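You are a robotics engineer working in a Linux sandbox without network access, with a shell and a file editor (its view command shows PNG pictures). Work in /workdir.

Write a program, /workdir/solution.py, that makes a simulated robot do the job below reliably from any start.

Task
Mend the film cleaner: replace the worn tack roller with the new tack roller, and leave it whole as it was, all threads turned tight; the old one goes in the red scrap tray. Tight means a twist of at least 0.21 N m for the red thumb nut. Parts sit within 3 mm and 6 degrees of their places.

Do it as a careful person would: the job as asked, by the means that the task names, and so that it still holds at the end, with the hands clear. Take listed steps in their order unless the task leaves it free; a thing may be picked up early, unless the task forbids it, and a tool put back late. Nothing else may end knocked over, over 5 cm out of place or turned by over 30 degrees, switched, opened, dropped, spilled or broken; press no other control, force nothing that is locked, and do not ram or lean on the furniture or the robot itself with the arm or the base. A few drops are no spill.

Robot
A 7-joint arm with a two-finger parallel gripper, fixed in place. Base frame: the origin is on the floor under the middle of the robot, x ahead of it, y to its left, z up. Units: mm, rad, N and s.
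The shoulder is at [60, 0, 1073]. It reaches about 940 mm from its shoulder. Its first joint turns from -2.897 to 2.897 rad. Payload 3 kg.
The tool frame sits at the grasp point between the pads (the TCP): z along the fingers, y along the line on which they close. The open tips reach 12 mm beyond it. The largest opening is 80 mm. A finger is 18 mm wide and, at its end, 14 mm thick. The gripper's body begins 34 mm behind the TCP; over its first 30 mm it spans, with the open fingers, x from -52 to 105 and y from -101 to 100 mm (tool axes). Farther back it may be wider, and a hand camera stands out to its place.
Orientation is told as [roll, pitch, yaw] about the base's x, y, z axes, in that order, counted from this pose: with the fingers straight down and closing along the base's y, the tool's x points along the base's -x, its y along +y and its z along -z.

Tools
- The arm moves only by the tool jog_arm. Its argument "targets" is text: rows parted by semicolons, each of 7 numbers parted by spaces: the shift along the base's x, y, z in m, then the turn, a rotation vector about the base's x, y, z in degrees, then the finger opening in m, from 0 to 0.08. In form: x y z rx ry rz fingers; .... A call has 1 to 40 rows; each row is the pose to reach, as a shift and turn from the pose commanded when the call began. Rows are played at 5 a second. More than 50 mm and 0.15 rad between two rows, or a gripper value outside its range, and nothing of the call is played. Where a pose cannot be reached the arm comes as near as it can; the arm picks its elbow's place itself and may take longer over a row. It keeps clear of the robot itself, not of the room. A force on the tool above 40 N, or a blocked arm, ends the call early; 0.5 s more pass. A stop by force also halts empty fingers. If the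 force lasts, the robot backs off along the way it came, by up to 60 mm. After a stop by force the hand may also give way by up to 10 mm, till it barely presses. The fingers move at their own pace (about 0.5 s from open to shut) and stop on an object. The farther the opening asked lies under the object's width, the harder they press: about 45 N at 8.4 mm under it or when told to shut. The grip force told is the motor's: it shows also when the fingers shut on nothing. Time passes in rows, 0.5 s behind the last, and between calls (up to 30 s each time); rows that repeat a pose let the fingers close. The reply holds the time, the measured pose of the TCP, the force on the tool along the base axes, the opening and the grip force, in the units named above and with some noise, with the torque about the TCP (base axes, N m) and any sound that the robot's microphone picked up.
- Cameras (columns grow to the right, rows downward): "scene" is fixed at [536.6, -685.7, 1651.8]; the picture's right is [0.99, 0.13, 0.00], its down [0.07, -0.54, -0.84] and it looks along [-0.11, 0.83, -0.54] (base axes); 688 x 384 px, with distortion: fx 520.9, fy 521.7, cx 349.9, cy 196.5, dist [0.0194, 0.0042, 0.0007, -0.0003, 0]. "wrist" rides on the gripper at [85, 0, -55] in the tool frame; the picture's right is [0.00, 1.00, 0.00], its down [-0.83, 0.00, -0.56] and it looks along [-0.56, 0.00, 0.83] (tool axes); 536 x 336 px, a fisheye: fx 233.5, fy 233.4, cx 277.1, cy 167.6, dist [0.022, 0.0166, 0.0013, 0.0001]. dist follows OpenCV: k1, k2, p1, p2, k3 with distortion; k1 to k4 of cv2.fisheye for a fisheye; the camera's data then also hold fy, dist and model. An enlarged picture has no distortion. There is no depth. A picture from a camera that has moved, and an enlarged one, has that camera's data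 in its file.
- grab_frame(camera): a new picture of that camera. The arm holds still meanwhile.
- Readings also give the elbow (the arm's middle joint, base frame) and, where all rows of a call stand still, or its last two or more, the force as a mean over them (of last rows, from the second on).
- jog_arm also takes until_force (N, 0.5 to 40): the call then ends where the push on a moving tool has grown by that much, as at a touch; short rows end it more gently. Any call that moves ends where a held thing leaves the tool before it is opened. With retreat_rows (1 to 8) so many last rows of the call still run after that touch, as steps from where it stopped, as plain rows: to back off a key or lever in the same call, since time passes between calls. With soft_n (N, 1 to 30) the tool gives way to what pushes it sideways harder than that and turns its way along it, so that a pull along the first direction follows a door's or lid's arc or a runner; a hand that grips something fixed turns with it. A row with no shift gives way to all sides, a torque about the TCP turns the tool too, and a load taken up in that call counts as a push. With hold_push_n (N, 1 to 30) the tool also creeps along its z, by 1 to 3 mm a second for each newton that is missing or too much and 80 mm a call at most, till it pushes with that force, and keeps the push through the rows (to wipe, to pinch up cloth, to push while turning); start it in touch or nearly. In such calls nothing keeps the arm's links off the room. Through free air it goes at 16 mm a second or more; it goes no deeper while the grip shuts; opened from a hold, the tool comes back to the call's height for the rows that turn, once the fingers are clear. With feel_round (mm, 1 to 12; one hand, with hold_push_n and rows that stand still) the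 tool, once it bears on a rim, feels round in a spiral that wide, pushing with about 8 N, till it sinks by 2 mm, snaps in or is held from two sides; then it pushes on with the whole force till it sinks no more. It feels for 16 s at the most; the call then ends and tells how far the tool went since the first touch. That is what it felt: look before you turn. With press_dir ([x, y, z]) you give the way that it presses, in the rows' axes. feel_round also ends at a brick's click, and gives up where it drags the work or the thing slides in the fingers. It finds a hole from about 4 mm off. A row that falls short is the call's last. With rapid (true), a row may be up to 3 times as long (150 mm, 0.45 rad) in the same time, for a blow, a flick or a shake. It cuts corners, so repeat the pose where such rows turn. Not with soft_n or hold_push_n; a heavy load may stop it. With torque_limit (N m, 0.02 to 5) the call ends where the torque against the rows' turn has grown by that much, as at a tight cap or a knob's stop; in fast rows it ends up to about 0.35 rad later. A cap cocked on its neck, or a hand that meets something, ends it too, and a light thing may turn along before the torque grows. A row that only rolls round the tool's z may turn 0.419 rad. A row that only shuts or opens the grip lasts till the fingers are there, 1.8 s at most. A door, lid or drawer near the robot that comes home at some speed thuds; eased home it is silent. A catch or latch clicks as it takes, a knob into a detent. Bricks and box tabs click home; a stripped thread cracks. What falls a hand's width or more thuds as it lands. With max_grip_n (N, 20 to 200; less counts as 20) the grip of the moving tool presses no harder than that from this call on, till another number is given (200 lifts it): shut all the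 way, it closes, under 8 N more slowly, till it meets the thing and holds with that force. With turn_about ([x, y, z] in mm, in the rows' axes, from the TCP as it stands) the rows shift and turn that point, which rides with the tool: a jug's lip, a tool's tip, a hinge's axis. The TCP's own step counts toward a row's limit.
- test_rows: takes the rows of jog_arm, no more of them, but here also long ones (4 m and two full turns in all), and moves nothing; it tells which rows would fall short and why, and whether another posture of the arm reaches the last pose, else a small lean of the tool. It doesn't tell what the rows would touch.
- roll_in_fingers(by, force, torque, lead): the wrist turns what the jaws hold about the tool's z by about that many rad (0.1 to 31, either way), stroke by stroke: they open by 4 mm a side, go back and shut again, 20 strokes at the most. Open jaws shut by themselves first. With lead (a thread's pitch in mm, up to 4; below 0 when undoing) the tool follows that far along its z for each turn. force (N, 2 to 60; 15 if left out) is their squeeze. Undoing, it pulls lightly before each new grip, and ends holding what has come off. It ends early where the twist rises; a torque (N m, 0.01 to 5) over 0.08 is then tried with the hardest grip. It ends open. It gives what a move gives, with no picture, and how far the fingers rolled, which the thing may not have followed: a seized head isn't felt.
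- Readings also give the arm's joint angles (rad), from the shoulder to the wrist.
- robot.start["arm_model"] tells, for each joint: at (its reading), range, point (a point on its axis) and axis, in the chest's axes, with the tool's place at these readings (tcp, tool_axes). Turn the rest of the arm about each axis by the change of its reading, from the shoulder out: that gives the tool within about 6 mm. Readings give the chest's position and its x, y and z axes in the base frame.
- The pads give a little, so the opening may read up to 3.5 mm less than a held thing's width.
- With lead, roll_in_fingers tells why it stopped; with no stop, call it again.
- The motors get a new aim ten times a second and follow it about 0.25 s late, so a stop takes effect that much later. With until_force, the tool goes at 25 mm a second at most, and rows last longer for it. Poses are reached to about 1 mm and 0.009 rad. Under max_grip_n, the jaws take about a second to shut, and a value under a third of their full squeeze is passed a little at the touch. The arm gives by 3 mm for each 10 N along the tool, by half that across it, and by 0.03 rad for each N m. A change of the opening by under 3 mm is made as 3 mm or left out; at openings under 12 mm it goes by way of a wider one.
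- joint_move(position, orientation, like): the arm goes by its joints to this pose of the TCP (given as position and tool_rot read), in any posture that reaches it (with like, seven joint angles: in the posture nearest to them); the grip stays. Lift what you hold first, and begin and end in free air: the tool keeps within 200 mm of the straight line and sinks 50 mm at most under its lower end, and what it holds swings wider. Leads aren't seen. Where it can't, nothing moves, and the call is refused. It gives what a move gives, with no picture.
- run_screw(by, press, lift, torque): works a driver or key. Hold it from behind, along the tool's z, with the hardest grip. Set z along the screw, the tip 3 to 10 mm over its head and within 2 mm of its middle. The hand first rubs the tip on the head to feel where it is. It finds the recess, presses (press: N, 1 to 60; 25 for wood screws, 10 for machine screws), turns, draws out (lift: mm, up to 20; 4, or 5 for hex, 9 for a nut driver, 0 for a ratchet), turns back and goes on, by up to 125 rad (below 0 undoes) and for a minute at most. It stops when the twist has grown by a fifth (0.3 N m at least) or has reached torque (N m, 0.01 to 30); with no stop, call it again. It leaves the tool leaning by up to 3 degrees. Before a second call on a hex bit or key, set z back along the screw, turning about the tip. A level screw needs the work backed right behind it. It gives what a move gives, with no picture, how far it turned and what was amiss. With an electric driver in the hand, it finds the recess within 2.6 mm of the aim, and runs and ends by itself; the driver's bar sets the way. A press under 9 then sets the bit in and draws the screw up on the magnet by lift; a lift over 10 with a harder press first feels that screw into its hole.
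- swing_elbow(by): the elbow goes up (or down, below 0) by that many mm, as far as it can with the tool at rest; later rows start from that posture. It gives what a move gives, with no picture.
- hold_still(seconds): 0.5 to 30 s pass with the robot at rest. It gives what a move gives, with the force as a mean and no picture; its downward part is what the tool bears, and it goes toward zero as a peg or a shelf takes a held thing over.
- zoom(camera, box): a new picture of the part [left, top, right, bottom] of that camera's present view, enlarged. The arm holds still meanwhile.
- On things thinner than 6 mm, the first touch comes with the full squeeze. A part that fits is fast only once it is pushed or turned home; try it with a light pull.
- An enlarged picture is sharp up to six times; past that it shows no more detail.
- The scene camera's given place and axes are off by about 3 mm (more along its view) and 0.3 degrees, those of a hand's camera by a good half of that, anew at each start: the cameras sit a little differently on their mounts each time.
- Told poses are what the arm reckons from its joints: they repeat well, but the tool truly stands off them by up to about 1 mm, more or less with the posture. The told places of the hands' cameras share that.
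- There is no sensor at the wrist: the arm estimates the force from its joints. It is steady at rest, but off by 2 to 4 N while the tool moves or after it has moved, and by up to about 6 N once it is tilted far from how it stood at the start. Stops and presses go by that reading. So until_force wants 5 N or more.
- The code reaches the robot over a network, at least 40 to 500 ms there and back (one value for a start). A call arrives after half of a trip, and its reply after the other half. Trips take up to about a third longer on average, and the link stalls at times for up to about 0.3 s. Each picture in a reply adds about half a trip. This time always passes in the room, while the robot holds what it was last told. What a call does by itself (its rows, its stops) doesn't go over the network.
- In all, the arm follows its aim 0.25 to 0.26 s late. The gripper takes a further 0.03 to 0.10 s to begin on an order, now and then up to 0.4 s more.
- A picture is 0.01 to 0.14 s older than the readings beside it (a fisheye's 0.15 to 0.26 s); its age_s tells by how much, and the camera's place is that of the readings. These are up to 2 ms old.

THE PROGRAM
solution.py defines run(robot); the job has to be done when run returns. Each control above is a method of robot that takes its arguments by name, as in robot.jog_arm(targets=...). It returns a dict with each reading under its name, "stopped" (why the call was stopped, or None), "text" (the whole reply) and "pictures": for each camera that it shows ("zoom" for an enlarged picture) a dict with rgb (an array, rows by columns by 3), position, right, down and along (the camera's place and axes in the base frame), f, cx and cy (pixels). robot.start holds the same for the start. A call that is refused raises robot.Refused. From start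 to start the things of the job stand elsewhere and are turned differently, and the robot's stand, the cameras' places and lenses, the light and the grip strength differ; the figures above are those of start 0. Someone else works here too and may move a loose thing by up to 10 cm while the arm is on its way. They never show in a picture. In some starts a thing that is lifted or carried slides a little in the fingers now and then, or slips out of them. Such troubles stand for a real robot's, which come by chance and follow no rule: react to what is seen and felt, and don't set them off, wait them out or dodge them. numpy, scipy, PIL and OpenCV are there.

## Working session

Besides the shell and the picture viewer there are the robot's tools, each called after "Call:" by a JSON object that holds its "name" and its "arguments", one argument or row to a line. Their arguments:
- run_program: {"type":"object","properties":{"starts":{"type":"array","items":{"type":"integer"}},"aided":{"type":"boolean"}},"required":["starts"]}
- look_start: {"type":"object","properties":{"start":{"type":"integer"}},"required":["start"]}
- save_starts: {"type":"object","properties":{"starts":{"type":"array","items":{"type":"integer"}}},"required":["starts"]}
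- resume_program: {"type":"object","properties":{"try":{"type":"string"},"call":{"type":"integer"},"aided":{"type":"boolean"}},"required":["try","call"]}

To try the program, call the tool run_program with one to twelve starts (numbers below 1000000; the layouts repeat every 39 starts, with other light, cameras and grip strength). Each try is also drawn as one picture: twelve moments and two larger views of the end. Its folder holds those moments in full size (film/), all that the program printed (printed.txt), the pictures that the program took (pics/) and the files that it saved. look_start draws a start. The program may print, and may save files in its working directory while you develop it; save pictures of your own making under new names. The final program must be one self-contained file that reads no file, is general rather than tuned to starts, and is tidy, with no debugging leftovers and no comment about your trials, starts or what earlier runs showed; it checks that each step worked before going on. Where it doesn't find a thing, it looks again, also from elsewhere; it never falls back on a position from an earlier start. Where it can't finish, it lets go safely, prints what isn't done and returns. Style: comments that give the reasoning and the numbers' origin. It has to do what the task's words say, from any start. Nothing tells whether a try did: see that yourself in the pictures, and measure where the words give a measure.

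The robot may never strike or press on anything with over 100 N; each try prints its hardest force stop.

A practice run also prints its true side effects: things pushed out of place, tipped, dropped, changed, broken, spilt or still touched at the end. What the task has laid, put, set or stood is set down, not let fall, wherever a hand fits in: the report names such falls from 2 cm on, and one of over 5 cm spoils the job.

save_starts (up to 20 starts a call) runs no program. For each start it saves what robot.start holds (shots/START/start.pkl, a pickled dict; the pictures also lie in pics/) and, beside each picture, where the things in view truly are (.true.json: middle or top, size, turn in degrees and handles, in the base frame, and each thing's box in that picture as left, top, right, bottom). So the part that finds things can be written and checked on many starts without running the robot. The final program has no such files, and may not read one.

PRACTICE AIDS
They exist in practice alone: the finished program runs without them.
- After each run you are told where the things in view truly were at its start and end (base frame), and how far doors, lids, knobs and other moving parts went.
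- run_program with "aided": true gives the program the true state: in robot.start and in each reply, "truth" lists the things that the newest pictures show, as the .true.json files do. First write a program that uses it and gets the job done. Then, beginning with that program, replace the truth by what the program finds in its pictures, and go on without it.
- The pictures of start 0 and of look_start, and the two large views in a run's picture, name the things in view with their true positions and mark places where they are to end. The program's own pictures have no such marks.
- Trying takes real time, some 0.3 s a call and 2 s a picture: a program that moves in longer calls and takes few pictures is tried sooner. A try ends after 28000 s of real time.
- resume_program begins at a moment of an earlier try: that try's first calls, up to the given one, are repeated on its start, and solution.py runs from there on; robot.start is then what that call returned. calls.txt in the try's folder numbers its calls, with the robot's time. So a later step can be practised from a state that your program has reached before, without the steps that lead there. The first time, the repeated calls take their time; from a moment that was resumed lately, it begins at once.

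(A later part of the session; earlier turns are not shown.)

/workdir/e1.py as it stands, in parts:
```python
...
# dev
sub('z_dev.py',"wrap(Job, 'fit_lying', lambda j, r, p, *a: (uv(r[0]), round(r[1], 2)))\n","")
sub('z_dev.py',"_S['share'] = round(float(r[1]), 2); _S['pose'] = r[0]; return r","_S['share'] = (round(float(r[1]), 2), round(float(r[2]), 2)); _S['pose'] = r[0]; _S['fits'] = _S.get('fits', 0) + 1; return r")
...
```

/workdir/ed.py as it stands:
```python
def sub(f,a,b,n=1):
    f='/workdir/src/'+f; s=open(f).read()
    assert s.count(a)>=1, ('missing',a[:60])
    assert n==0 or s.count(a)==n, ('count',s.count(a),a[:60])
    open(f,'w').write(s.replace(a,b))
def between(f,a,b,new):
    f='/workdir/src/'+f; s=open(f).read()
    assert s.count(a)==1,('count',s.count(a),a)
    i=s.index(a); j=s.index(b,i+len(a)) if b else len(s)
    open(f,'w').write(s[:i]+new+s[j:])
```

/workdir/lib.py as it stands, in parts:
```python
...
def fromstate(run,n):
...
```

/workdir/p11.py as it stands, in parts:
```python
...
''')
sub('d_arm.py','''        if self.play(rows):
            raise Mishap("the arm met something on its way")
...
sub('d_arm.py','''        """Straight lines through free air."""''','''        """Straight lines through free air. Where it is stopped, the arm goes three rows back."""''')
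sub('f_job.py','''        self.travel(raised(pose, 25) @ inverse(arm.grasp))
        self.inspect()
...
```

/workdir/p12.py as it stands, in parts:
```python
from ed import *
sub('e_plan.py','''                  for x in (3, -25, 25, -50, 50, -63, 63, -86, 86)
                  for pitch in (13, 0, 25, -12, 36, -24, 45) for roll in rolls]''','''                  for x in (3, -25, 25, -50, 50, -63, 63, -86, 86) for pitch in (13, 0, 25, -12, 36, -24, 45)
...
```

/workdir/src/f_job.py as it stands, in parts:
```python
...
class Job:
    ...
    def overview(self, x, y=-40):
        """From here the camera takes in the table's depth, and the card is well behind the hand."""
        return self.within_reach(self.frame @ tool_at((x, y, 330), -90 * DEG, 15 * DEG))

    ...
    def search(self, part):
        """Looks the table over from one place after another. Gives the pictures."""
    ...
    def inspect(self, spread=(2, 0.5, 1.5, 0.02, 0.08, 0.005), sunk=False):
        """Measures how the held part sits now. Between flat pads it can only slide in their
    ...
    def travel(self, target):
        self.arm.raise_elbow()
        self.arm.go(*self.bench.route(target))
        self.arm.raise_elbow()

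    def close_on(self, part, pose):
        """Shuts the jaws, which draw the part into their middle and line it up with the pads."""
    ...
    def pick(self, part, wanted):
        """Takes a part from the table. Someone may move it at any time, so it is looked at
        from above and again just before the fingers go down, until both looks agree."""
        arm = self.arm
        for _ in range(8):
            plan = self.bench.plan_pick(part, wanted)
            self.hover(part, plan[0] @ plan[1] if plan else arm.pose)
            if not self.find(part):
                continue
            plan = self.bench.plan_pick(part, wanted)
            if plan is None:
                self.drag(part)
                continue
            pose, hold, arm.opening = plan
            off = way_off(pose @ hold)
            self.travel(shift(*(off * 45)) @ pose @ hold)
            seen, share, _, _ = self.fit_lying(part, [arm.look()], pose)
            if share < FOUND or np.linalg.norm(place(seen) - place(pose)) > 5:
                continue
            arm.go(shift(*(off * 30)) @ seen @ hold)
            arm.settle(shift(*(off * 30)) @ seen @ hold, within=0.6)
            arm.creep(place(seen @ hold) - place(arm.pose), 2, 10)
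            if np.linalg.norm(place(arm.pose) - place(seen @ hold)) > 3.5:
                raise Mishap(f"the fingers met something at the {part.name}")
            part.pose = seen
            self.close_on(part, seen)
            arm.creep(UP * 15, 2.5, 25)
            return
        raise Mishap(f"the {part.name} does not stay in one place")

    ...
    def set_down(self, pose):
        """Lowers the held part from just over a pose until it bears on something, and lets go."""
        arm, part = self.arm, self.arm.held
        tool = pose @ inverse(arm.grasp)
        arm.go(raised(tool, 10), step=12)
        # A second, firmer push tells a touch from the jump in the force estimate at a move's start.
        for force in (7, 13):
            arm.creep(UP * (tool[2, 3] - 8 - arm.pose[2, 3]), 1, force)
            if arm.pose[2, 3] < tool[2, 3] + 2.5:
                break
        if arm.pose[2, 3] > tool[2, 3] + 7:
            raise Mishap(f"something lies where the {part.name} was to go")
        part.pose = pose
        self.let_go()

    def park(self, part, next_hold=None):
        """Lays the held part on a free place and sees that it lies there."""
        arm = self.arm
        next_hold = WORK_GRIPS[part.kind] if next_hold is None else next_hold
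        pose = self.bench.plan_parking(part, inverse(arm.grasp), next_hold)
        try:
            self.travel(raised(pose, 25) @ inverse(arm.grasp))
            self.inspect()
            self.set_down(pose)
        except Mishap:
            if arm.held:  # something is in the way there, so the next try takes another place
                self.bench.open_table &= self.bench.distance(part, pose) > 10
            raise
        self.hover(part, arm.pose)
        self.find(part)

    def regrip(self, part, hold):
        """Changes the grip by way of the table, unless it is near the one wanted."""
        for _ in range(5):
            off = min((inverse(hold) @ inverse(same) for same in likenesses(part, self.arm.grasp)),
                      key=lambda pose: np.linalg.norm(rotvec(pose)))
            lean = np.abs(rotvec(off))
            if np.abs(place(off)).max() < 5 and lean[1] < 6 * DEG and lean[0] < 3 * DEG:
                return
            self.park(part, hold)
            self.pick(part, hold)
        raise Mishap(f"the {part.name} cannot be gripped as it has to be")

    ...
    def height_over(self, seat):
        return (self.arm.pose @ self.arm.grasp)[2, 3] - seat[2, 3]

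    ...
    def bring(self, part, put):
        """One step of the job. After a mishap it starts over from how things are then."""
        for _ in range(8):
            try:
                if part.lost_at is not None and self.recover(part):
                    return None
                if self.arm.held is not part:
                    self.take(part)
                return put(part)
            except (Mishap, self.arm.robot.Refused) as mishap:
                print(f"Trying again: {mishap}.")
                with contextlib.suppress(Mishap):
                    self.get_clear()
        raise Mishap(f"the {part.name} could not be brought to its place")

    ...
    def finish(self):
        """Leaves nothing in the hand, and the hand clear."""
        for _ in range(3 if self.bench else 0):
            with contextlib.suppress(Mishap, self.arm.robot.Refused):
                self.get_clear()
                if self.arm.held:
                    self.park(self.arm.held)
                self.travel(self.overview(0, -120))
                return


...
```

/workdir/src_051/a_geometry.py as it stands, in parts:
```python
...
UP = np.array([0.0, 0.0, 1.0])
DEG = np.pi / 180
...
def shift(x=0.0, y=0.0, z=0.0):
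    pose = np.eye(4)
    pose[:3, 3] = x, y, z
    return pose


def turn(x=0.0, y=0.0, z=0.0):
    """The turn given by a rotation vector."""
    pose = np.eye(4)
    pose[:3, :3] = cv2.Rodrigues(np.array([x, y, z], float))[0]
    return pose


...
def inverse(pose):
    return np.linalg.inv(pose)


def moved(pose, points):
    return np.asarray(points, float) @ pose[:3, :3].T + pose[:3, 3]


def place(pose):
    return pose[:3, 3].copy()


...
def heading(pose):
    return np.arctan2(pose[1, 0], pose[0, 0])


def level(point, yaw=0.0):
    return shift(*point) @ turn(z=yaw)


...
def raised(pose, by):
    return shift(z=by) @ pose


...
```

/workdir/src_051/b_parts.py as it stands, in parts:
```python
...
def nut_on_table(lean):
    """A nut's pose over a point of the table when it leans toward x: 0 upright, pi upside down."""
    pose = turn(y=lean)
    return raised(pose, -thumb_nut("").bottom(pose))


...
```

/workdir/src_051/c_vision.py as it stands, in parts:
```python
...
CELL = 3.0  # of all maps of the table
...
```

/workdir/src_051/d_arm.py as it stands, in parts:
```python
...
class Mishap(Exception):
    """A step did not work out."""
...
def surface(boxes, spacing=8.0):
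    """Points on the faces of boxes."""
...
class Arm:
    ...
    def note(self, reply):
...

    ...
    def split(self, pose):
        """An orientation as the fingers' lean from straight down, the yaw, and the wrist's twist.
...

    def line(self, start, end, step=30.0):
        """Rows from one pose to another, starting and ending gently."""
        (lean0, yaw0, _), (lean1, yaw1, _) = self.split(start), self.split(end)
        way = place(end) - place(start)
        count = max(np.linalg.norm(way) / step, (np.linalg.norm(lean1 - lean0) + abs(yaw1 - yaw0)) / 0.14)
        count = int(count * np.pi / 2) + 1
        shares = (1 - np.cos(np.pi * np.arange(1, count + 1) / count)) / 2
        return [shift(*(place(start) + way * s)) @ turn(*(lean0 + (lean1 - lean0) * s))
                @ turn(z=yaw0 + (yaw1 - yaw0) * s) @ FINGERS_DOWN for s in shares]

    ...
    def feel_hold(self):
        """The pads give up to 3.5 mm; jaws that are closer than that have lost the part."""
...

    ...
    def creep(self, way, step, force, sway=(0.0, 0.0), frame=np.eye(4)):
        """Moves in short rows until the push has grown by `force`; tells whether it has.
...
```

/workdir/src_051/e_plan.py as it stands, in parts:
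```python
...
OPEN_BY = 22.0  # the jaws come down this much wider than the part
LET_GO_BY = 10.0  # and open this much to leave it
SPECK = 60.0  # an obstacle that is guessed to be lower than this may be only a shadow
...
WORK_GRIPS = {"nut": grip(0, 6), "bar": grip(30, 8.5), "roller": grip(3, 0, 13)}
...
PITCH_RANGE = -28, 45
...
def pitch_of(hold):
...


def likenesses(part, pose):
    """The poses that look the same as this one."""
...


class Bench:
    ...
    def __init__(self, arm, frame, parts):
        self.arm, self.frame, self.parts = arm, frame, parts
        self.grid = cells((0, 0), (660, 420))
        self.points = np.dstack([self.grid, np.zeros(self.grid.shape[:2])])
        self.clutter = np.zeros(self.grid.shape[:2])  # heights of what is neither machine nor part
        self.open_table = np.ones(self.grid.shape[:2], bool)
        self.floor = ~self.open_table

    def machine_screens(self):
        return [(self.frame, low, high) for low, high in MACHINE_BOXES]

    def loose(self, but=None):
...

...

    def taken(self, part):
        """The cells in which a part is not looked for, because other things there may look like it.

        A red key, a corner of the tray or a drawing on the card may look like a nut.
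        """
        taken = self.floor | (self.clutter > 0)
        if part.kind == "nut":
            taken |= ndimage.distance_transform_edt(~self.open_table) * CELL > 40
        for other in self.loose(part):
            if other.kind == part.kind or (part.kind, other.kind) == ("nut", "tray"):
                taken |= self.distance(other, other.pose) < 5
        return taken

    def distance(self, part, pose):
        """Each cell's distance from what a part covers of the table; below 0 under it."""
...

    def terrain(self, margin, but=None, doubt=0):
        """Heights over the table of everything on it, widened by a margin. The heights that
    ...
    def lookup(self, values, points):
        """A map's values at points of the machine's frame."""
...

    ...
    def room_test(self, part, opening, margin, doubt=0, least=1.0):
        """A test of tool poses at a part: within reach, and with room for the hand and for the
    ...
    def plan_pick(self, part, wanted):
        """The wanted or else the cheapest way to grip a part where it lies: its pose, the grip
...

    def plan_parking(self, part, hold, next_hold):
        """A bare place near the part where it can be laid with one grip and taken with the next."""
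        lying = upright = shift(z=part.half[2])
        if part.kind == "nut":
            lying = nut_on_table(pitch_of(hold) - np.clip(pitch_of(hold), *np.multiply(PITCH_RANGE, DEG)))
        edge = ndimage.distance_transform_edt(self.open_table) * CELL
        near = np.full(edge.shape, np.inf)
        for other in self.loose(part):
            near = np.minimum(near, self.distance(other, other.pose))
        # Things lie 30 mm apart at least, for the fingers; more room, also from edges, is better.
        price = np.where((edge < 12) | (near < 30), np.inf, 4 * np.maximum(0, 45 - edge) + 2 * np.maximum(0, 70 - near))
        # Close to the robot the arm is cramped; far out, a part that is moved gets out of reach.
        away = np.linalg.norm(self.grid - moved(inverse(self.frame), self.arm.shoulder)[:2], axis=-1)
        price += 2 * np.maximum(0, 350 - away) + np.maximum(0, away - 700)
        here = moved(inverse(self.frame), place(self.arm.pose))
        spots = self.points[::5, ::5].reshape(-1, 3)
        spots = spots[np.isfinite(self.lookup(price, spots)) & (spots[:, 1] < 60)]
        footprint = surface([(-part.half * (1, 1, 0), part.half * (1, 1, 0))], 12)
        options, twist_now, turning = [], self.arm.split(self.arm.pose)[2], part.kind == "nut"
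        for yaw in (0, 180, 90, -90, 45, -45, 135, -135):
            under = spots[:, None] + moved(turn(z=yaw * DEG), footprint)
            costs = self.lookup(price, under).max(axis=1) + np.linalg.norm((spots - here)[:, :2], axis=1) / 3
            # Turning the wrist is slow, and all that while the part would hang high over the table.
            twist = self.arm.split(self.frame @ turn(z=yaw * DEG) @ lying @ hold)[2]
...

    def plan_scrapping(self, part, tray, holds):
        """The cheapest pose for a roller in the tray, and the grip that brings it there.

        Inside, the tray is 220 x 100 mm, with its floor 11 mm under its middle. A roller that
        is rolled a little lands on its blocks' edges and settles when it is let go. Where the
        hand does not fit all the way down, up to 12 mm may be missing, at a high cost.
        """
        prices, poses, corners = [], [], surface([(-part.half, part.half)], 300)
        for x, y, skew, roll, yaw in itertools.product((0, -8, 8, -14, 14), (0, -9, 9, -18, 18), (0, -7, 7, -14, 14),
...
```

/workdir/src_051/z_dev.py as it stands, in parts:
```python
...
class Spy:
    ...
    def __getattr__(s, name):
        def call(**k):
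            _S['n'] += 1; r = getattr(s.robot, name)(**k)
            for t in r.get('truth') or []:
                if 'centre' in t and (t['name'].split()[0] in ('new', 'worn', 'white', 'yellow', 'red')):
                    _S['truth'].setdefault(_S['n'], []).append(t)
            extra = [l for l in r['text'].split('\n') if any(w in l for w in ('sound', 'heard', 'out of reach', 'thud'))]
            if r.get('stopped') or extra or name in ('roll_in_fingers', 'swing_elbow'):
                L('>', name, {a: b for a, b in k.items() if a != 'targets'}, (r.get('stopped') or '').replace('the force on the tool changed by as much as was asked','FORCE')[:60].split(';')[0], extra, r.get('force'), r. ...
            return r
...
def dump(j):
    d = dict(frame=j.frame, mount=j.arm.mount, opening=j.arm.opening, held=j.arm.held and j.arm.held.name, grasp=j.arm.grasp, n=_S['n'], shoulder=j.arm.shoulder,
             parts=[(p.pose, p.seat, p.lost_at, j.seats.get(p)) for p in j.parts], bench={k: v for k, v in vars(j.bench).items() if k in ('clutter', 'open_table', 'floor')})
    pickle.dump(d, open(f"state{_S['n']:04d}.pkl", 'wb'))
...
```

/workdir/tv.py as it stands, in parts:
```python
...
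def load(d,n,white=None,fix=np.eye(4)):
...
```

View /workdir/pics/v.png

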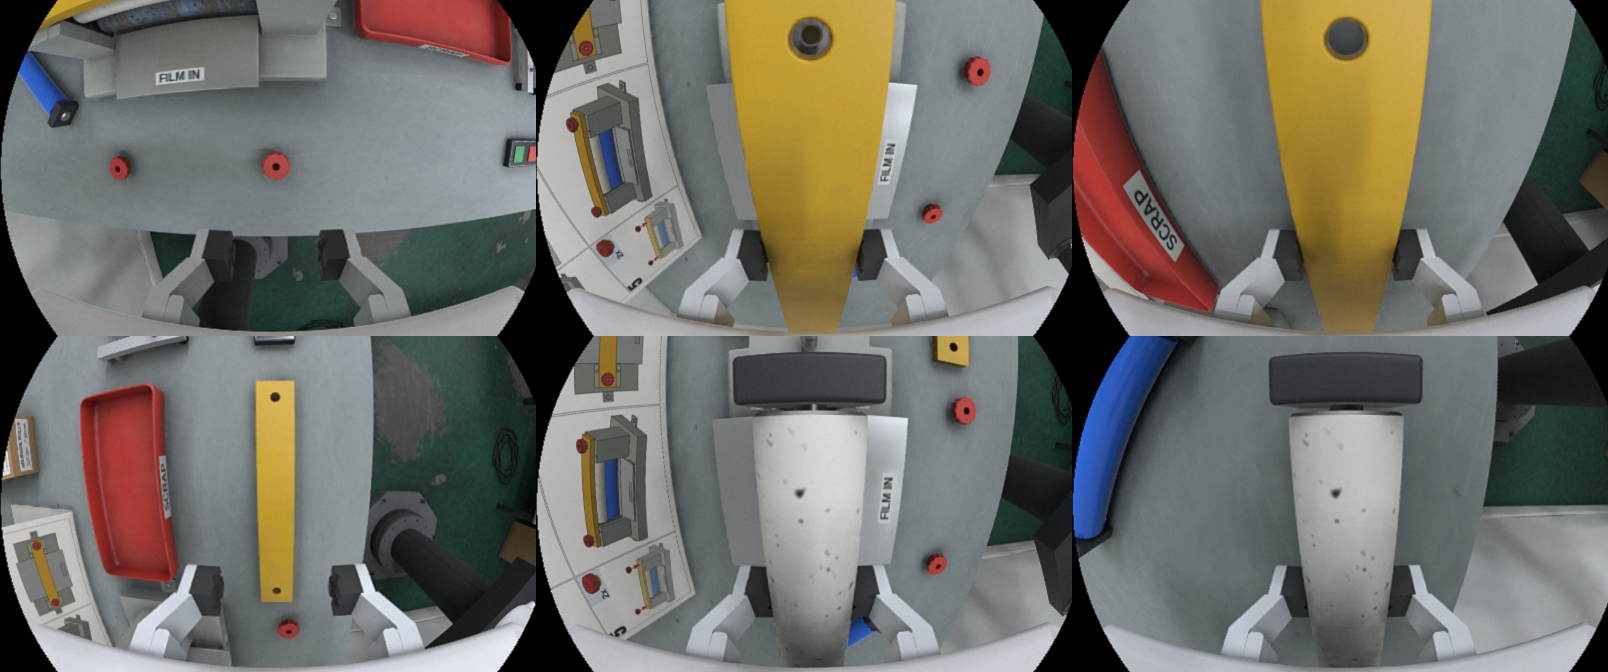

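View /workdir/runs/051_start605/film.png

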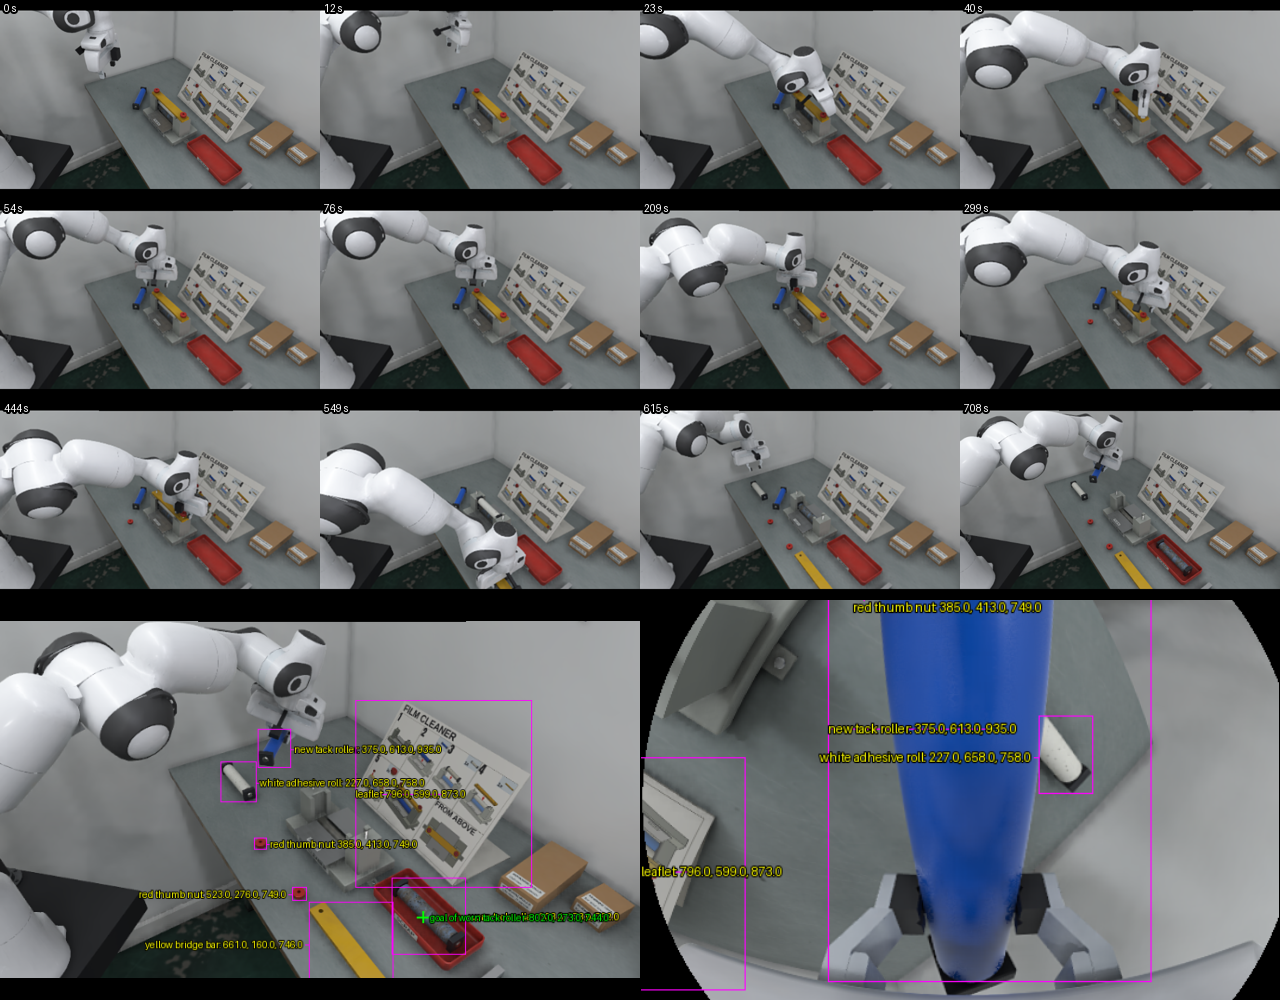

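```bash
cd /workdir; cat runs/051_start605/calls.txt | awk '{printf "%s:%s:%s  ", $1,$2,substr($4,1,4)}' | fold -w 220 | sed -n 5,20p; cat runs/051_start605/pics/133_wrist.json; grep -n "white" runs/052_start605/log.txt | head; sed -n '/===== white/,/===== worn/p' runs/052_start605/log.txt | head -30 | cut -c1-220
```

```text
og_  64:369.6:roll  65:443.8:roll  66:489.9:roll  67:491.3:jog_  68:494.9:jog_  69:496.1:hold  70:496.2:grab  71:500.8:jog_  72:501.9:hold  73:502.1:grab  74:503.2:jog_  75:506.9:jog_  76:508.6:jog_  77:511.0:jog_  78:51
3.6:jog_  79:514.7:hold  80:514.9:grab  81:520.7:jog_  82:521.5:jog_  83:522.6:jog_  84:523.6:jog_  85:524.6:jog_  86:528.5:jog_  87:530.1:jog_  88:534.1:jog_  89:535.2:hold  90:535.4:grab  91:541.7:jog_  92:542.8:hold  
93:542.9:grab  94:544.2:jog_  95:547.8:jog_  96:549.5:jog_  97:551.9:jog_  98:554.5:jog_  99:555.7:hold  100:555.8:grab  101:560.6:jog_  102:561.9:jog_  103:565.7:jog_  104:567.3:jog_  105:575.1:jog_  106:576.2:hold  107
:576.4:grab  108:583.3:jog_  109:584.4:hold  110:584.5:grab  111:585.6:jog_  112:587.1:jog_  113:589.2:jog_  114:596.8:jog_  115:600.3:jog_  116:601.4:hold  117:601.5:grab  118:602.7:jog_  119:605.3:jog_  120:607.7:jog_ 
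 121:609.1:jog_  122:611.5:jog_  123:614.0:jog_  124:615.1:hold  125:615.2:grab  126:621.2:jog_  127:622.8:jog_  128:623.9:jog_  129:624.9:jog_  130:625.9:jog_  131:626.9:jog_  132:631.0:jog_  133:632.6:jog_  134:641.2:j
og_  135:644.6:jog_  136:645.8:hold  137:645.9:grab  138:650.6:jog_  139:651.8:hold  140:651.9:grab  141:653.1:hold  142:653.2:grab  143:657.1:jog_  144:658.3:hold  145:658.4:grab  146:660.1:jog_  147:663.8:jog_  148:665
.3:jog_  149:667.7:jog_  150:670.2:jog_  151:671.3:hold  152:671.4:grab  153:681.1:jog_  154:683.0:jog_  155:684.1:hold  156:684.2:grab  157:687.8:jog_  158:688.9:hold  159:689.0:grab  160:689.9:jog_  161:693.8:jog_  162
:695.4:jog_  163:697.2:jog_  164:704.8:jog_  165:705.9:jog_  166:707.0:jog_  167:708.1:jog_  {"position": [268.1, 510.1, 855.0], "right": [-0.7039, -0.7103, 0.0052], "down": [-0.6625, 0.6591, 0.3559], "along": [-0.2562, 0.247, -0.9345], "f": 233.5, "cx": 277.1, "cy": 167.6, "fy": 233.4, "dist": [0.022, 0.0166, 0.0013, 0.0001], "model": "fisheye", "age_s": 0.232}49:  562.1 #102 ===== white adhesive roll
50:  562.1 #102 lift_out white adhesive roll
53:  575.0 #107  close_on white adhesive roll 33.3 34.8 (3.2 0.3 96.7|r-0.3 p-13.1 y0.0)
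55:  584.0 #110 park white adhesive roll
61:  604.5 #120  spot white adhesive roll True (-330.6 -179.2 18.0|r0.0 p0.0 y0.1) (0.79, 0.94) n 1 
115:  790.6 #212 ===== white adhesive roll
116:  790.6 #212 pick white adhesive roll (-82.3 -728.1 -739.9|r0.0 p-13.0 y45.0)
119:  797.9 #215  spot white adhesive roll True (-330.7 -179.3 18.0|r0.0 p0.0 y0.1) (0.77, 0.93) n 2 
123:  808.7 #221  close_on white adhesive roll 33.3 34.9 (-327.4 -180.0 18.4|r0.1 p-12.8 y0.2)
124:  810.5 #222 put_in white adhesive roll
  562.1 #102 ===== white adhesive roll
  562.1 #102 lift_out white adhesive roll
  562.1 #102  route 3 180 (3.0 0.0 178.0|r0.0 p-13.0 y-0.0)
  569.4 #105  settle (3.1 -0.2 129.4|r-0.2 p-13.1 y-0.1) want (3.0 0.0 129.0|r0.0 p-13.0 y-0.0) j3 0.375
  575.0 #107  close_on white adhesive roll 33.3 34.8 (3.2 0.3 96.7|r-0.3 p-13.1 y0.0)
  584.0 #110  inspect (-0.0 0.5 169.2|r-0.0 p0.6 y-0.1) (0.8, 0.89) n 1 hold [ 2.9 -0.  -1.3] tool (2.8 0.5 167.9|r-0.3 p-13.1 y-0.1) 
  584.0 #110 park white adhesive roll
  584.0 #110  route 3 184 (-327.1 -180.0 41.7|r-0.3 p-13.7 y0.1)
  592.2 #113  inspect (-329.4 -180.2 42.6|r0.0 p-0.1 y0.0) (0.91, 0.95) n 1 hold [ 2.8 -0.  -0.9] tool (-326.7 -180.2 41.7|r-0.3 p-13.4 y0.1) 
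  592.2 #113  set_down (-330.0 -180.0 18.0|r0.0 p0.0 y0.0)
  593.5 #115   > jog_arm {'until_force': 7} stopped in row 14: FORCE [] [3.2, -0.1, -0.8] 33.3  z 757.6 j3,7 [0.443, -0.51]  596.9
  600.9 #117  route 3 70 (-330.0 -180.0 175.0|r0.0 p-20.0 y0.1)
  604.5 #120  spot white adhesive roll True (-330.6 -179.2 18.0|r0.0 p0.0 y0.1) (0.79, 0.94) n 1 
  604.5 #120 ===== worn tack roller
  790.6 #212 ===== white adhesive roll
  790.6 #212 pick white adhesive roll (-82.3 -728.1 -739.9|r0.0 p-13.0 y45.0)
  790.6 #212  plan_pick (-327.6 -179.2 18.0|r0.0 p-13.0 y0.1) 55.5
  790.6 #212  route 3 166 (-330.6 -179.2 175.0|r0.0 p-20.0 y0.1)
  797.9 #215  spot white adhesive roll True (-330.7 -179.3 18.0|r0.0 p0.0 y0.1) (0.77, 0.93) n 2 
  797.9 #215  plan_pick (-327.7 -179.2 18.0|r0.0 p-13.0 y0.1) 55.5
  797.9 #215  route 3 70 (-327.7 -179.2 63.0|r0.0 p-13.0 y0.1)
  803.5 #219  settle (-328.2 -179.9 48.3|r0.1 p-12.8 y0.2) want (-327.8 -180.0 48.4|r0.0 p-13.0 y0.1) j3 0.501
  808.7 #221  close_on white adhesive roll 33.3 34.9 (-327.4 -180.0 18.4|r0.1 p-12.8 y0.2)
  810.5 #222 put_in white adhesive roll
  810.5 #222  line_up white adhesive roll (0.0 0.0 136.5|r0.0 p0.0 y0.0)
  810.5 #222   route 3 184 (3.4 0.0 152.5|r0.1 p-12.8 y-0.0)
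  818.4 #225   inspect (0.1 -0.3 152.3|r0.0 p0.2 y0.2) (0.84, 0.91) n 2 hold [ 3.3  0.  -0.2] tool (3.4 -0.3 152.1|r0.1 p-12.8 y0.2) 
  830.4 #236   settle (3.1 0.5 136.0|r-0.2 p-13.2 y0.3) want (3.3 0.0 136.3|r0.1 p-13.0 y-0.0) j3 0.4
  837.9 #239   inspect (-0.3 -0.5 126.7|r-0.2 p-0.2 y0.1) (0.91, 0.91) n 1 hold [ 3.9  0.  -0.1] tool (3.6 -0.5 126.6|r-0.1 p-13.1 y0.1) 
  845.7 #242   inspect (-0.9 -0.5 116.6|r-0.2 p-0.2 y0.1) (0.93, 0.93) n 1 hold [ 3.9  0.  -0.1] tool (3.0 -0.5 116.5|r-0.1 p-13.1 y0.1) 
```

```bash
cd /workdir; python - <<'E'
import cv2,numpy as np
r='runs/051_start605/'
ims=[cv2.imread(r+f'film/{n}.png') for n in ('08_444s','10_615s')]
ims=[cv2.resize(i,(804,int(804*i.shape[0]/i.shape[1]))) for i in ims]
ims2=[cv2.imread(r+f'pics/{n}_wrist.png') for n in ('133','140','149')]
W=np.vstack([np.hstack(ims),np.hstack(ims2)])
cv2.imwrite('pics/v.png',W)
E
```

```text
(no output)
```

View /workdir/pics/v.png

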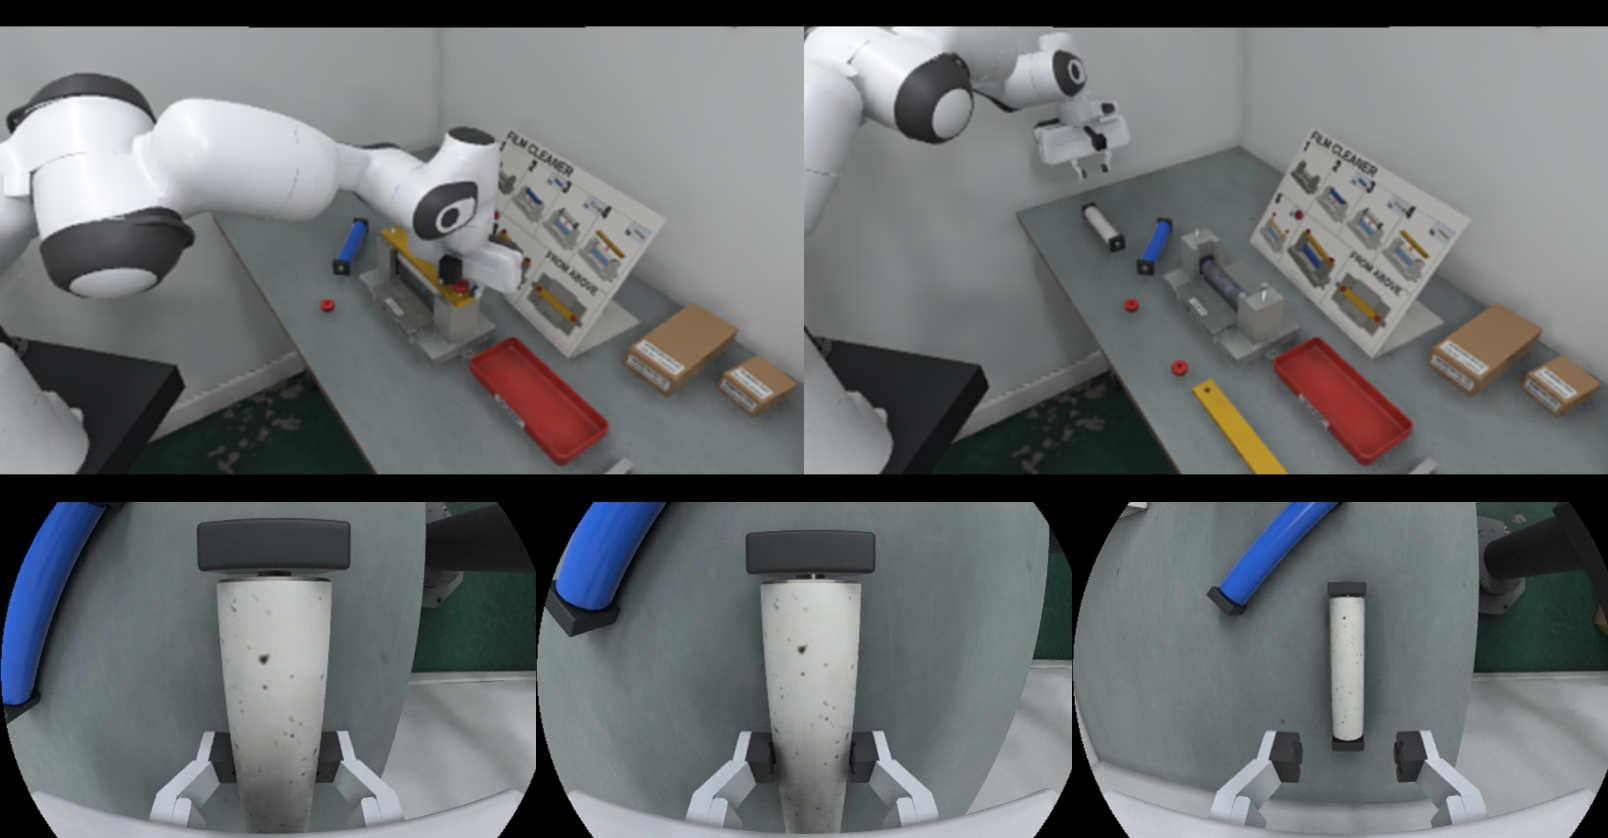

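```bash
cd /workdir; python - <<'E'
import glob,re,numpy as np
for f in sorted(glob.glob('runs/0[3-5]*/log.txt')):
    L=open(f).read()
    j=[float(x) for x in re.findall(r'j3,7 \[(-?[\d.]+)',L)]+[float(x) for x in re.findall(r' j3 (-?[\d.]+)',L)]
    if not j: continue
    j=np.abs(j); k=int(f.split('start')[1].split('/')[0])
    if (j>1.4).sum()>0 or 'at its end' in L: print(f.split('/')[1],k%39,len(j),(j>1.4).sum(),round(j.max(),2),L.count('joint 1 at'),L.count('at its end'),L.count('does not reach'))
E
ls runs | grep -c start; grep -l "does not reach" runs/*/printed.txt; python - <<'E'
import pickle,numpy as np
np.set_printoptions(precision=3,suppress=True,linewidth=200)
s=pickle.load(open('/workdir/shots/23/start.pkl','rb'))
for k,v in s['arm_model'].items(): print(k,np.array(v))
print(s['joint angles'],s['chest position'],s['position'])
E
```

```text
040_start412 22 60 18 2.74 0 0 0
047_start441 12 59 7 2.38 0 0 0
047_start451 22 75 36 2.87 0 0 0
050_start481 13 64 18 2.82 0 0 0
052_start608 23 123 102 2.8 3 3 1
246
runs/021_start22/printed.txt
runs/021_start4/printed.txt
runs/022_start22/printed.txt
runs/051_start608/printed.txt
runs/052_start608/printed.txt
at [-0.54  -0.591 -0.22   2.415 -0.127  1.308 -0.691]
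range [[-2.862  2.862]
 [-1.728  1.728]
 [-2.862  2.862]
 [ 0.105  3.037]
 [-2.862  2.862]
 [-0.576  3.124]
 [-3.648  2.077]]
point [[  60.     0.     0. ]
 [  60.     0.     0. ]
 [ -91.1   90.6  262.4]
 [ -43.    40.7  307.2]
 [ 252.5 -217.2  286.8]
 [ 252.5 -217.2  286.8]
 [ 320.4 -273.3  179.8]]
axis [[ 0.     0.     1.   ]
 [ 0.514  0.858  0.   ]
 [-0.478  0.287  0.83 ]
 [ 0.657  0.744  0.122]
 [ 0.744 -0.616 -0.259]
 [ 0.637  0.771 -0.   ]
 [ 0.    -0.001 -1.   ]]
slides [False False False False False False False]
tcp [ 320.4 -273.3   79.8]
tool_axes [[-1.    -0.    -0.   ]
 [-0.     1.    -0.   ]
 [ 0.    -0.001 -1.   ]]
[-0.539, -0.592, -0.22, 2.416, -0.127, 1.309, -0.691] [-0.0, -0.0, 1073.0] [320.5, -273.2, 1152.6]
```

```bash
cd /workdir; cat res.sh; ls runs/052_start608/state*; grep -n "=====" runs/052_start608/log.txt; python - <<'E'
from ed import *
# --- parking
sub('e_plan.py','''        self.floor = ~self.open_table

''','''        self.floor = ~self.open_table
        self.failures = np.zeros(self.grid.shape[:2])  # how often laying a part there has not served

''')
between('e_plan.py','''    def plan_parking(self, part, hold, next_hold):''','''    def plan_scrapping(''','''    def parking_spots(self, part, hold):
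        """The bare places for a part that is held so, as poses on the table, the best first."""
        edge = ndimage.distance_transform_edt(self.open_table) * CELL
        near = np.full(edge.shape, np.inf)
        for other in self.loose(part):
            near = np.minimum(near, self.distance(other, other.pose))
        # Things lie 30 mm apart if they can, for the fingers; more room, also from edges, is better.
        price = 4 * np.maximum(0, 45 - edge) + 2 * np.maximum(0, 70 - near) + 1000 * (near < 30) + 300 * self.failures
        price[(edge < 12) | (near < 12)] = np.inf
        # Close to the robot the arm is cramped; far out, a part that is moved gets out of reach.
        away = np.linalg.norm(self.grid - moved(inverse(self.frame), self.arm.shoulder)[:2], axis=-1)
        price += 2 * np.maximum(0, 350 - away) + np.maximum(0, away - 700)
        here = moved(inverse(self.frame), place(self.arm.pose))
        spots = self.points[::3, ::3].reshape(-1, 3)
        spots = spots[np.isfinite(self.lookup(price, spots)) & (spots[:, 1] < 150)]
        footprint = surface([(-part.half * (1, 1, 0), part.half * (1, 1, 0))], 12)
        options, twist_now, turning = [], self.arm.split(self.arm.pose)[2], part.kind == "nut"
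        for yaw in (0, 180, 90, -90, 45, -45, 135, -135):
            under = spots[:, None] + moved(turn(z=yaw * DEG), footprint)
            costs = self.lookup(price, under).max(axis=1) + np.linalg.norm((spots - here)[:, :2], axis=1) / 3
            # Turning the wrist is slow, and all that while the part would hang high over the table.
            twist = self.arm.split(self.frame @ turn(z=yaw * DEG) @ hold)[2]
            costs += 30 * (yaw % 180 != 0) + 60 * max(abs(twist), 1) + 100 * turning * abs(twist - twist_now)
            costs += 1000 * (spots[:, 1] > 60)  # farther back the card is near
            options += [(cost, yaw, *spot[:2]) for cost, spot in zip(costs, spots) if cost < np.inf]
        return [self.frame @ level((x, y, 0), yaw * DEG) for _, yaw, x, y in sorted(options)]

    def plan_parking(self, part, hold, next_hold):
        """A place near the part where it can be laid with one grip and taken with the next.

        The next grip is tested with wider margins than `plan_pick` has, so that it still fits
        when the part comes to lie a little off.
        """
        lying = upright = shift(z=part.half[2])
        if part.kind == "nut":
            lying = nut_on_table(pitch_of(hold) - np.clip(pitch_of(hold), *np.multiply(PITCH_RANGE, DEG)))
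        spots = self.parking_spots(part, lying @ hold)
        for wider, margin, doubt in ((OPEN_BY, 12, 0), (LET_GO_BY, 6, 0), (LET_GO_BY, 6, SPECK)):
            lays, takes = (self.room_test(part, part.width + wider, margin, doubt, least) for least in (-3, 1.5))
            for spot in spots:
                if lays(spot @ lying @ hold) and any(
                        takes(same @ next_hold) for same in likenesses(part, spot @ upright)):
                    return spot @ lying
        raise Mishap(f"there is no free place for the {part.name}")

''')
sub('e_plan.py','''    def taken(self, part):''','''    def clear_away(self, part):
        """Where a part has lain flat there is table, though it could not be seen."""
        self.open_table |= (self.distance(part, part.pose) < 15) & (self.terrain(3, part) == 0) & ~self.floor

    def shun(self, part, pose):
        self.failures += self.distance(part, pose) < 10

    def taken(self, part):''')
sub('f_job.py','''            self.close_on(part, seen)
            arm.creep(UP * 15''','''            self.close_on(part, seen)
            self.bench.clear_away(part)
            arm.creep(UP * 15''')
sub('f_job.py','''        if arm.pose[2, 3] > tool[2, 3] + 7:
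            raise Mishap(f"something lies where the {part.name} was to go")
''','''        if self.height_over(pose) > 7:
            self.inspect()  # it touches early if it has slid down in the fingers
        if self.height_over(pose) > 7:
            raise Mishap(f"something lies where the {part.name} was to go")
''')
sub('f_job.py','''                self.bench.open_table &= self.bench.distance(part, pose) > 10
''','''                self.bench.shun(part, pose)
''')
sub('f_job.py','''        for _ in range(5):
            off = min(''','''        for tries in range(6):
            off = min(''')
sub('f_job.py','''                return
            self.park(part, hold)
''','''                return
            if tries:
                self.bench.shun(part, part.pose)
            self.park(part, hold)
''')
sub('f_job.py','''                    self.park(self.arm.held)
''','''                    self.park(self.arm.held, inverse(self.arm.grasp))
''')
# --- shoulder
sub('d_arm.py','''    def line(self, start, end, step=30.0):''','''    def wound(self):
        """Where the upper arm stands upright, the first and the third joint can wind half a turn
        against each other. The arm then looks as before, but its first joint is near its end."""
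        return abs(self.reply["joint angles"][2]) > 100 * DEG

    def unwind(self):
        """Back to the same pose with the shoulder's joints turned back. The hand swings meanwhile."""
        angles = np.array(self.reply["joint angles"])
        half_turn = np.copysign(np.pi, angles[2])
        angles[:3] = angles[0] + half_turn, -angles[1], angles[2] - half_turn
        with contextlib.suppress(self.robot.Refused):
            self.note(self.robot.joint_move(position=self.reply["position"], orientation=self.reply["tool_rot"],
                                            like=angles.tolist()))
        self.feel_hold()

    def line(self, start, end, step=30.0):''')
sub('f_job.py','''            try:
                if part.lost_at is not None''','''            try:
                if self.arm.wound():
                    self.travel(self.overview(0, -120))
                    self.arm.unwind()
                if part.lost_at is not None''')
sub('z_dev.py',"name in ('roll_in_fingers', 'swing_elbow')","name in ('roll_in_fingers', 'swing_elbow', 'joint_move')")
sub('z_dev.py',"r.get('joint angles', [0] * 7)[2::4], r['text']","r.get('joint angles', [0] * 7)[2::4], r['joint angles'] if name == 'joint_move' else '', r['text']")
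sub('z_dev.py',"('clutter', 'open_table', 'floor')","('clutter', 'open_table', 'floor', 'failures')")
E
grep -n "^CELL" src/*.py
```

```text
#!/bin/bash
# res.sh runs/NNN_startK CALL STEP : build a solution that goes on from a saved state
python - "$@" <<'P'
import sys,base64,zlib
run,n,step=sys.argv[1],int(sys.argv[2]),int(sys.argv[3])
b=base64.b64encode(zlib.compress(open(f'{run}/state{n:04d}.pkl','rb').read())).decode()
open('xr.py','w').write(f'''
import base64, zlib
def _prep(j):
    d = pickle.loads(zlib.decompress(base64.b64decode("{b}")))
    j.frame = d['frame']; a = j.arm; a.mount = d['mount']; a.opening = d['opening']; a.grasp = d['grasp']; a.shoulder = d['shoulder']; _S['n'] = d['n']
    for p, (pose, seat, lost, s) in zip(j.parts, d['parts']):
        p.pose, p.seat, p.lost_at = pose, seat, lost
        if s is not None: j.seats[p] = s
        if p.name == d['held']: a.held = p
    j.bench = Bench(a, j.frame, j.parts); vars(j.bench).update(d['bench'])
Job.prepare = _prep
_steps = Job.steps
Job.steps = lambda j: _steps(j)[{step}:]
''')
P
shift 3; ./build.sh xr.py "$@"
runs/052_start608/state0037.pkl
runs/052_start608/state0057.pkl
runs/052_start608/state0077.pkl
runs/052_start608/state0127.pkl
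runs/052_start608/state0151.pkl
runs/052_start608/state0193.pkl
runs/052_start608/state0274.pkl
runs/052_start608/state0323.pkl
runs/052_start608/state0364.pkl
4:   61.4 #37 ===== left thumb nut
21:  271.0 #57 ===== right thumb nut
38:  484.2 #77 ===== bridge bar
73:  569.6 #127 ===== white adhesive roll
92:  615.0 #151 ===== worn tack roller
131:  701.3 #193 ===== new tack roller
183:  842.0 #274 ===== white adhesive roll
213:  927.9 #323 ===== bridge bar
240:  995.7 #364 ===== left thumb nut
src/c_vision.py:239:CELL = 3.0  # of all maps of the table
```

```bash
cd /workdir; python - <<'E'
from ed import *
sub('e_plan.py','''    def parking_spots(self, part, hold):
        """The bare places for a part that is held so, as poses on the table, the best first."""
''','''    def parking_spots(self, part, hold, apart):
        """The bare places so far apart from other parts, as poses on the table, the best first."""
''')
sub('e_plan.py','''        # Things lie 30 mm apart if they can, for the fingers; more room, also from edges, is better.
        price = 4 * np.maximum(0, 45 - edge) + 2 * np.maximum(0, 70 - near) + 1000 * (near < 30) + 300 * self.failures
        price[(edge < 12) | (near < 12)] = np.inf
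''','''        # More room, also from edges, is better.
        price = 4 * np.maximum(0, 45 - edge) + 2 * np.maximum(0, 70 - near) + 300 * self.failures
        price[(edge < 12) | (near < apart)] = np.inf
''')
sub('e_plan.py','self.points[::3, ::3]','self.points[::5, ::5]')
sub('e_plan.py','''        The next grip is tested with wider margins than `plan_pick` has, so that it still fits
        when the part comes to lie a little off.
''','''        Parts lie 30 mm apart, for the fingers, unless room is short. The next grip is tested
        with wider margins than in `plan_pick`, so that it still fits when the part lies a little off.
''')
sub('e_plan.py','''        spots = self.parking_spots(part, lying @ hold)
        for wider, margin, doubt in ((OPEN_BY, 12, 0), (LET_GO_BY, 6, 0), (LET_GO_BY, 6, SPECK)):
''','''        for apart, wider, margin, doubt in ((30, OPEN_BY, 12, 0), (30, LET_GO_BY, 6, 0), (12, LET_GO_BY, 6, SPECK)):
''')
sub('e_plan.py','            for spot in spots:\n','            for spot in self.parking_spots(part, lying @ hold, apart):\n')
E
cat > r1.py <<'E'
from lib import *
import time
runs=sys.argv[1:]
for run in runs:
    L=open(run+'/log.txt').read()
    m=re.search(r'#(\d+) ===== new tack',L)
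    if not m: continue
    j=fromstate(run,int(m.group(1))); b=j.bench; part=j.new; a=j.arm
    a.pose=raised(part.pose,60)@WORK_GRIPS['roller']
    pl=b.plan_pick(part,WORK_GRIPS['roller'])
    out=[]
    hold=pl[1] if pl else WORK_GRIPS['roller']
    b.clear_away(part); a.held=part
    calls=[]; f=b.parking_spots
    b.parking_spots=lambda *x: (calls.append(1),f(*x))[1]
    t=time.time()
    for k in range(4):
        calls.clear()
        try: p=b.plan_parking(part,hold,WORK_GRIPS['roller'])
        except Mishap: out.append('NONE'); break
        q=inverse(j.frame)@p; part.pose=p; a.held=None
        ok=b.plan_pick(part,WORK_GRIPS['roller'])[1] is WORK_GRIPS['roller']; a.held=part
        out.append('%d:(%.0f %.0f y%.0f)%s'%(len(calls),*place(q)[:2],heading(q)/DEG,'' if ok else 'BAD')); b.shun(part,p)
    print(run[5:],int(run.split('start')[1])%39,'work' if hold is WORK_GRIPS['roller'] else 'other' if pl else 'drag',*out,'%.1fs'%(time.time()-t),flush=True)
E
python r1.py runs/052* runs/050* runs/049* runs/048* 2>&1 | cut -c1-170
```

```text
052_start600 15 other 1:(-360 -105 y0) 1:(315 -195 y0) 1:(315 -105 y0) 1:(-345 -120 y0) 3.8s
052_start605 20 other 1:(-390 -90 y0) 1:(225 -225 y0) 1:(-405 -15 y-90) 1:(-465 -15 y-90) 3.8s
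052_start606 21 work 1:(-360 -120 y-0) 1:(-390 -60 y-0) 1:(270 -210 y-0) 1:(-345 -120 y-0) 3.5s
052_start608 23 other 1:(-375 0 y-0) 1:(-360 60 y-0) 1:(-390 -60 y-0) 1:(-390 -120 y-0) 3.7s
052_start609 24 other 1:(-300 -195 y0) 1:(-360 -210 y0) 1:(-300 -180 y0) 1:(-255 -225 y0) 3.3s
052_start611 26 work 1:(-390 -105 y-0) 1:(-390 -165 y-0) 1:(-195 -180 y-0) 1:(-390 -90 y-0) 3.7s
050_start478 10 other 1:(-345 -60 y-45) 1:(330 -105 y0) 1:(360 -210 y0) 1:(-420 -60 y135) 3.5s
050_start479 11 other 1:(-270 -210 y0) 1:(-435 -150 y-90) 1:(345 -210 y0) 1:(-255 -225 y0) 3.8s
050_start480 12 other 1:(240 -210 y0) 1:(315 -150 y0) 1:(-480 -135 y-90) 1:(300 -135 y-45) 3.4s
050_start481 13 other 1:(-270 -210 y-0) 1:(345 -150 y-45) 1:(-465 -90 y90) 1:(-270 -210 y-0) 3.7s
050_start482 14 other 1:(-405 -60 y-0) 1:(225 -210 y-0) 1:(315 -120 y-0) 1:(-435 -15 y-90) 3.4s
050_start483 15 other 1:(-375 -90 y-0) 1:(330 -105 y-0) 1:(360 -210 y-0) 1:(-360 -90 y-0) 3.7s
050_start484 16 other 1:(-240 -225 y-0) 1:(-360 -45 y45) 1:(345 -210 y-0) 1:(-270 0 y45) 3.7s
050_start485 17 work 1:(-330 -15 y-0) 1:(-390 -105 y-0) 1:(-390 -165 y-0) 1:(-420 -225 y-0) 3.9s
050_start509 2 other 1:(-330 -195 y-0) 1:(-375 -75 y135) 1:(-255 -225 y-0) 1:(-420 -165 y-135) 3.3s
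050_start513 6 other 1:(-375 -105 y0) 1:(270 -195 y0) 1:(330 -105 y180) 1:(-405 -90 y0) 3.7s
050_start534 27 other 1:(-315 -105 y-0) 1:(-75 -225 y-0) 1:(-480 -135 y-90) 1:(-330 -90 y-0) 3.5s
050_start544 37 other 1:(-375 -165 y-0) 1:(-270 45 y-45) 1:(-465 -45 y-90) 1:(-375 -165 y-0) 3.7s
049_start469 1 work 1:(-300 -210 y0) 1:(300 -105 y0) 1:(-435 -150 y90) 1:(-300 -210 y0) 3.6s
049_start470 2 other 1:(300 -195 y0) 1:(315 -120 y0) 1:(345 -210 y0) 1:(315 -120 y0) 3.9s
049_start471 3 other 1:(300 -105 y-0) 1:(-405 -45 y-45) 1:(300 -165 y-0) 1:(210 -225 y-0) 3.3s
049_start472 4 other 1:(-390 -30 y45) 1:(-420 -60 y-135) 1:(-345 -15 y45) 1:(-375 30 y45) 3.8s
049_start473 5 other 1:(-390 -180 y0) 1:(-375 -105 y0) 1:(-360 15 y45) 1:(255 -210 y180) 3.6s
049_start474 6 other 1:(-390 -195 y0) 1:(-405 -135 y0) 1:(315 -105 y0) 1:(-405 -75 y-45) 3.7s
049_start475 7 other 1:(-390 -180 y0) 1:(-375 -120 y0) 1:(-360 -60 y0) 1:(-315 0 y0) 3.4s
049_start476 8 other 1:(-270 -225 y-0) 1:(-375 60 y-0) 1:(-390 45 y-0) 1:(-285 -225 y-0) 3.6s
049_start477 9 other 1:(-345 -120 y-90) 1:(-405 -120 y-90) 1:(-465 -135 y-90) 1:(270 -210 y180) 3.3s
049_start490 22 other 1:(-390 -90 y-0) 1:(-390 -30 y-0) 1:(300 -180 y-0) 1:(-405 0 y-45) 3.7s
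049_start495 27 other 1:(-315 -105 y0) 1:(-75 -225 y0) 1:(-480 -150 y-90) 1:(-345 -60 y-45) 3.5s
049_start505 37 other 1:(-120 -210 y-0) 1:(-480 -30 y-90) 1:(-150 -210 y-0) 1:(-480 15 y-90) 3.7s
048_start457 28 work 1:(-420 -120 y-90) 1:(-345 45 y0) 1:(-480 -150 y-90) 1:(255 -195 y0) 3.4s
048_start458 29 other 1:(-390 -135 y-0) 1:(-390 -195 y-0) 1:(-435 -15 y-90) 1:(-255 60 y-135) 3.7s
048_start459 30 other 1:(-360 -195 y0) 1:(-450 -75 y-90) 1:(255 -195 y0) 1:(-360 -195 y0) 3.3s
048_start460 31 other 1:(-390 -90 y-0) 1:(-360 -30 y-0) 1:(255 -120 y-0) 1:(-210 -150 y90) 3.9s
048_start461 32 work 1:(-345 -210 y-0) 1:(-405 -90 y-90) 1:(-465 -150 y-90) 1:(300 -195 y-0) 3.6s
048_start462 33 other 1:(-390 -105 y0) 1:(-390 -165 y0) 1:(-450 15 y90) 1:(-390 -105 y0) 3.8s
048_start463 34 other 1:(-375 -195 y-0) 1:(-435 -45 y90) 1:(-285 -150 y-45) 1:(-375 -210 y-0) 3.7s
048_start464 35 work 1:(-375 -180 y-0) 1:(270 -210 y-0) 1:(-420 -45 y90) 1:(-360 -150 y-0) 3.7s
048_start465 36 other 1:(-345 -45 y45) 1:(270 -195 y0) 1:(-450 -105 y90) 1:(-315 -30 y45) 3.4s
048_start466 37 other 1:(-120 -210 y-0) 1:(-480 -30 y-90) 1:(-165 -210 y-0) 1:(-480 -30 y-90) 3.9s
048_start467 38 work 1:(-375 -195 y0) 1:(-345 -75 y90) 1:(405 -225 y0) 1:(-360 -210 y0) 3.7s
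048_start468 0 work 1:(-315 -150 y-0) 1:(-390 -210 y-0) 1:(300 -210 y-0) 1:(-240 60 y45) 3.9s
```

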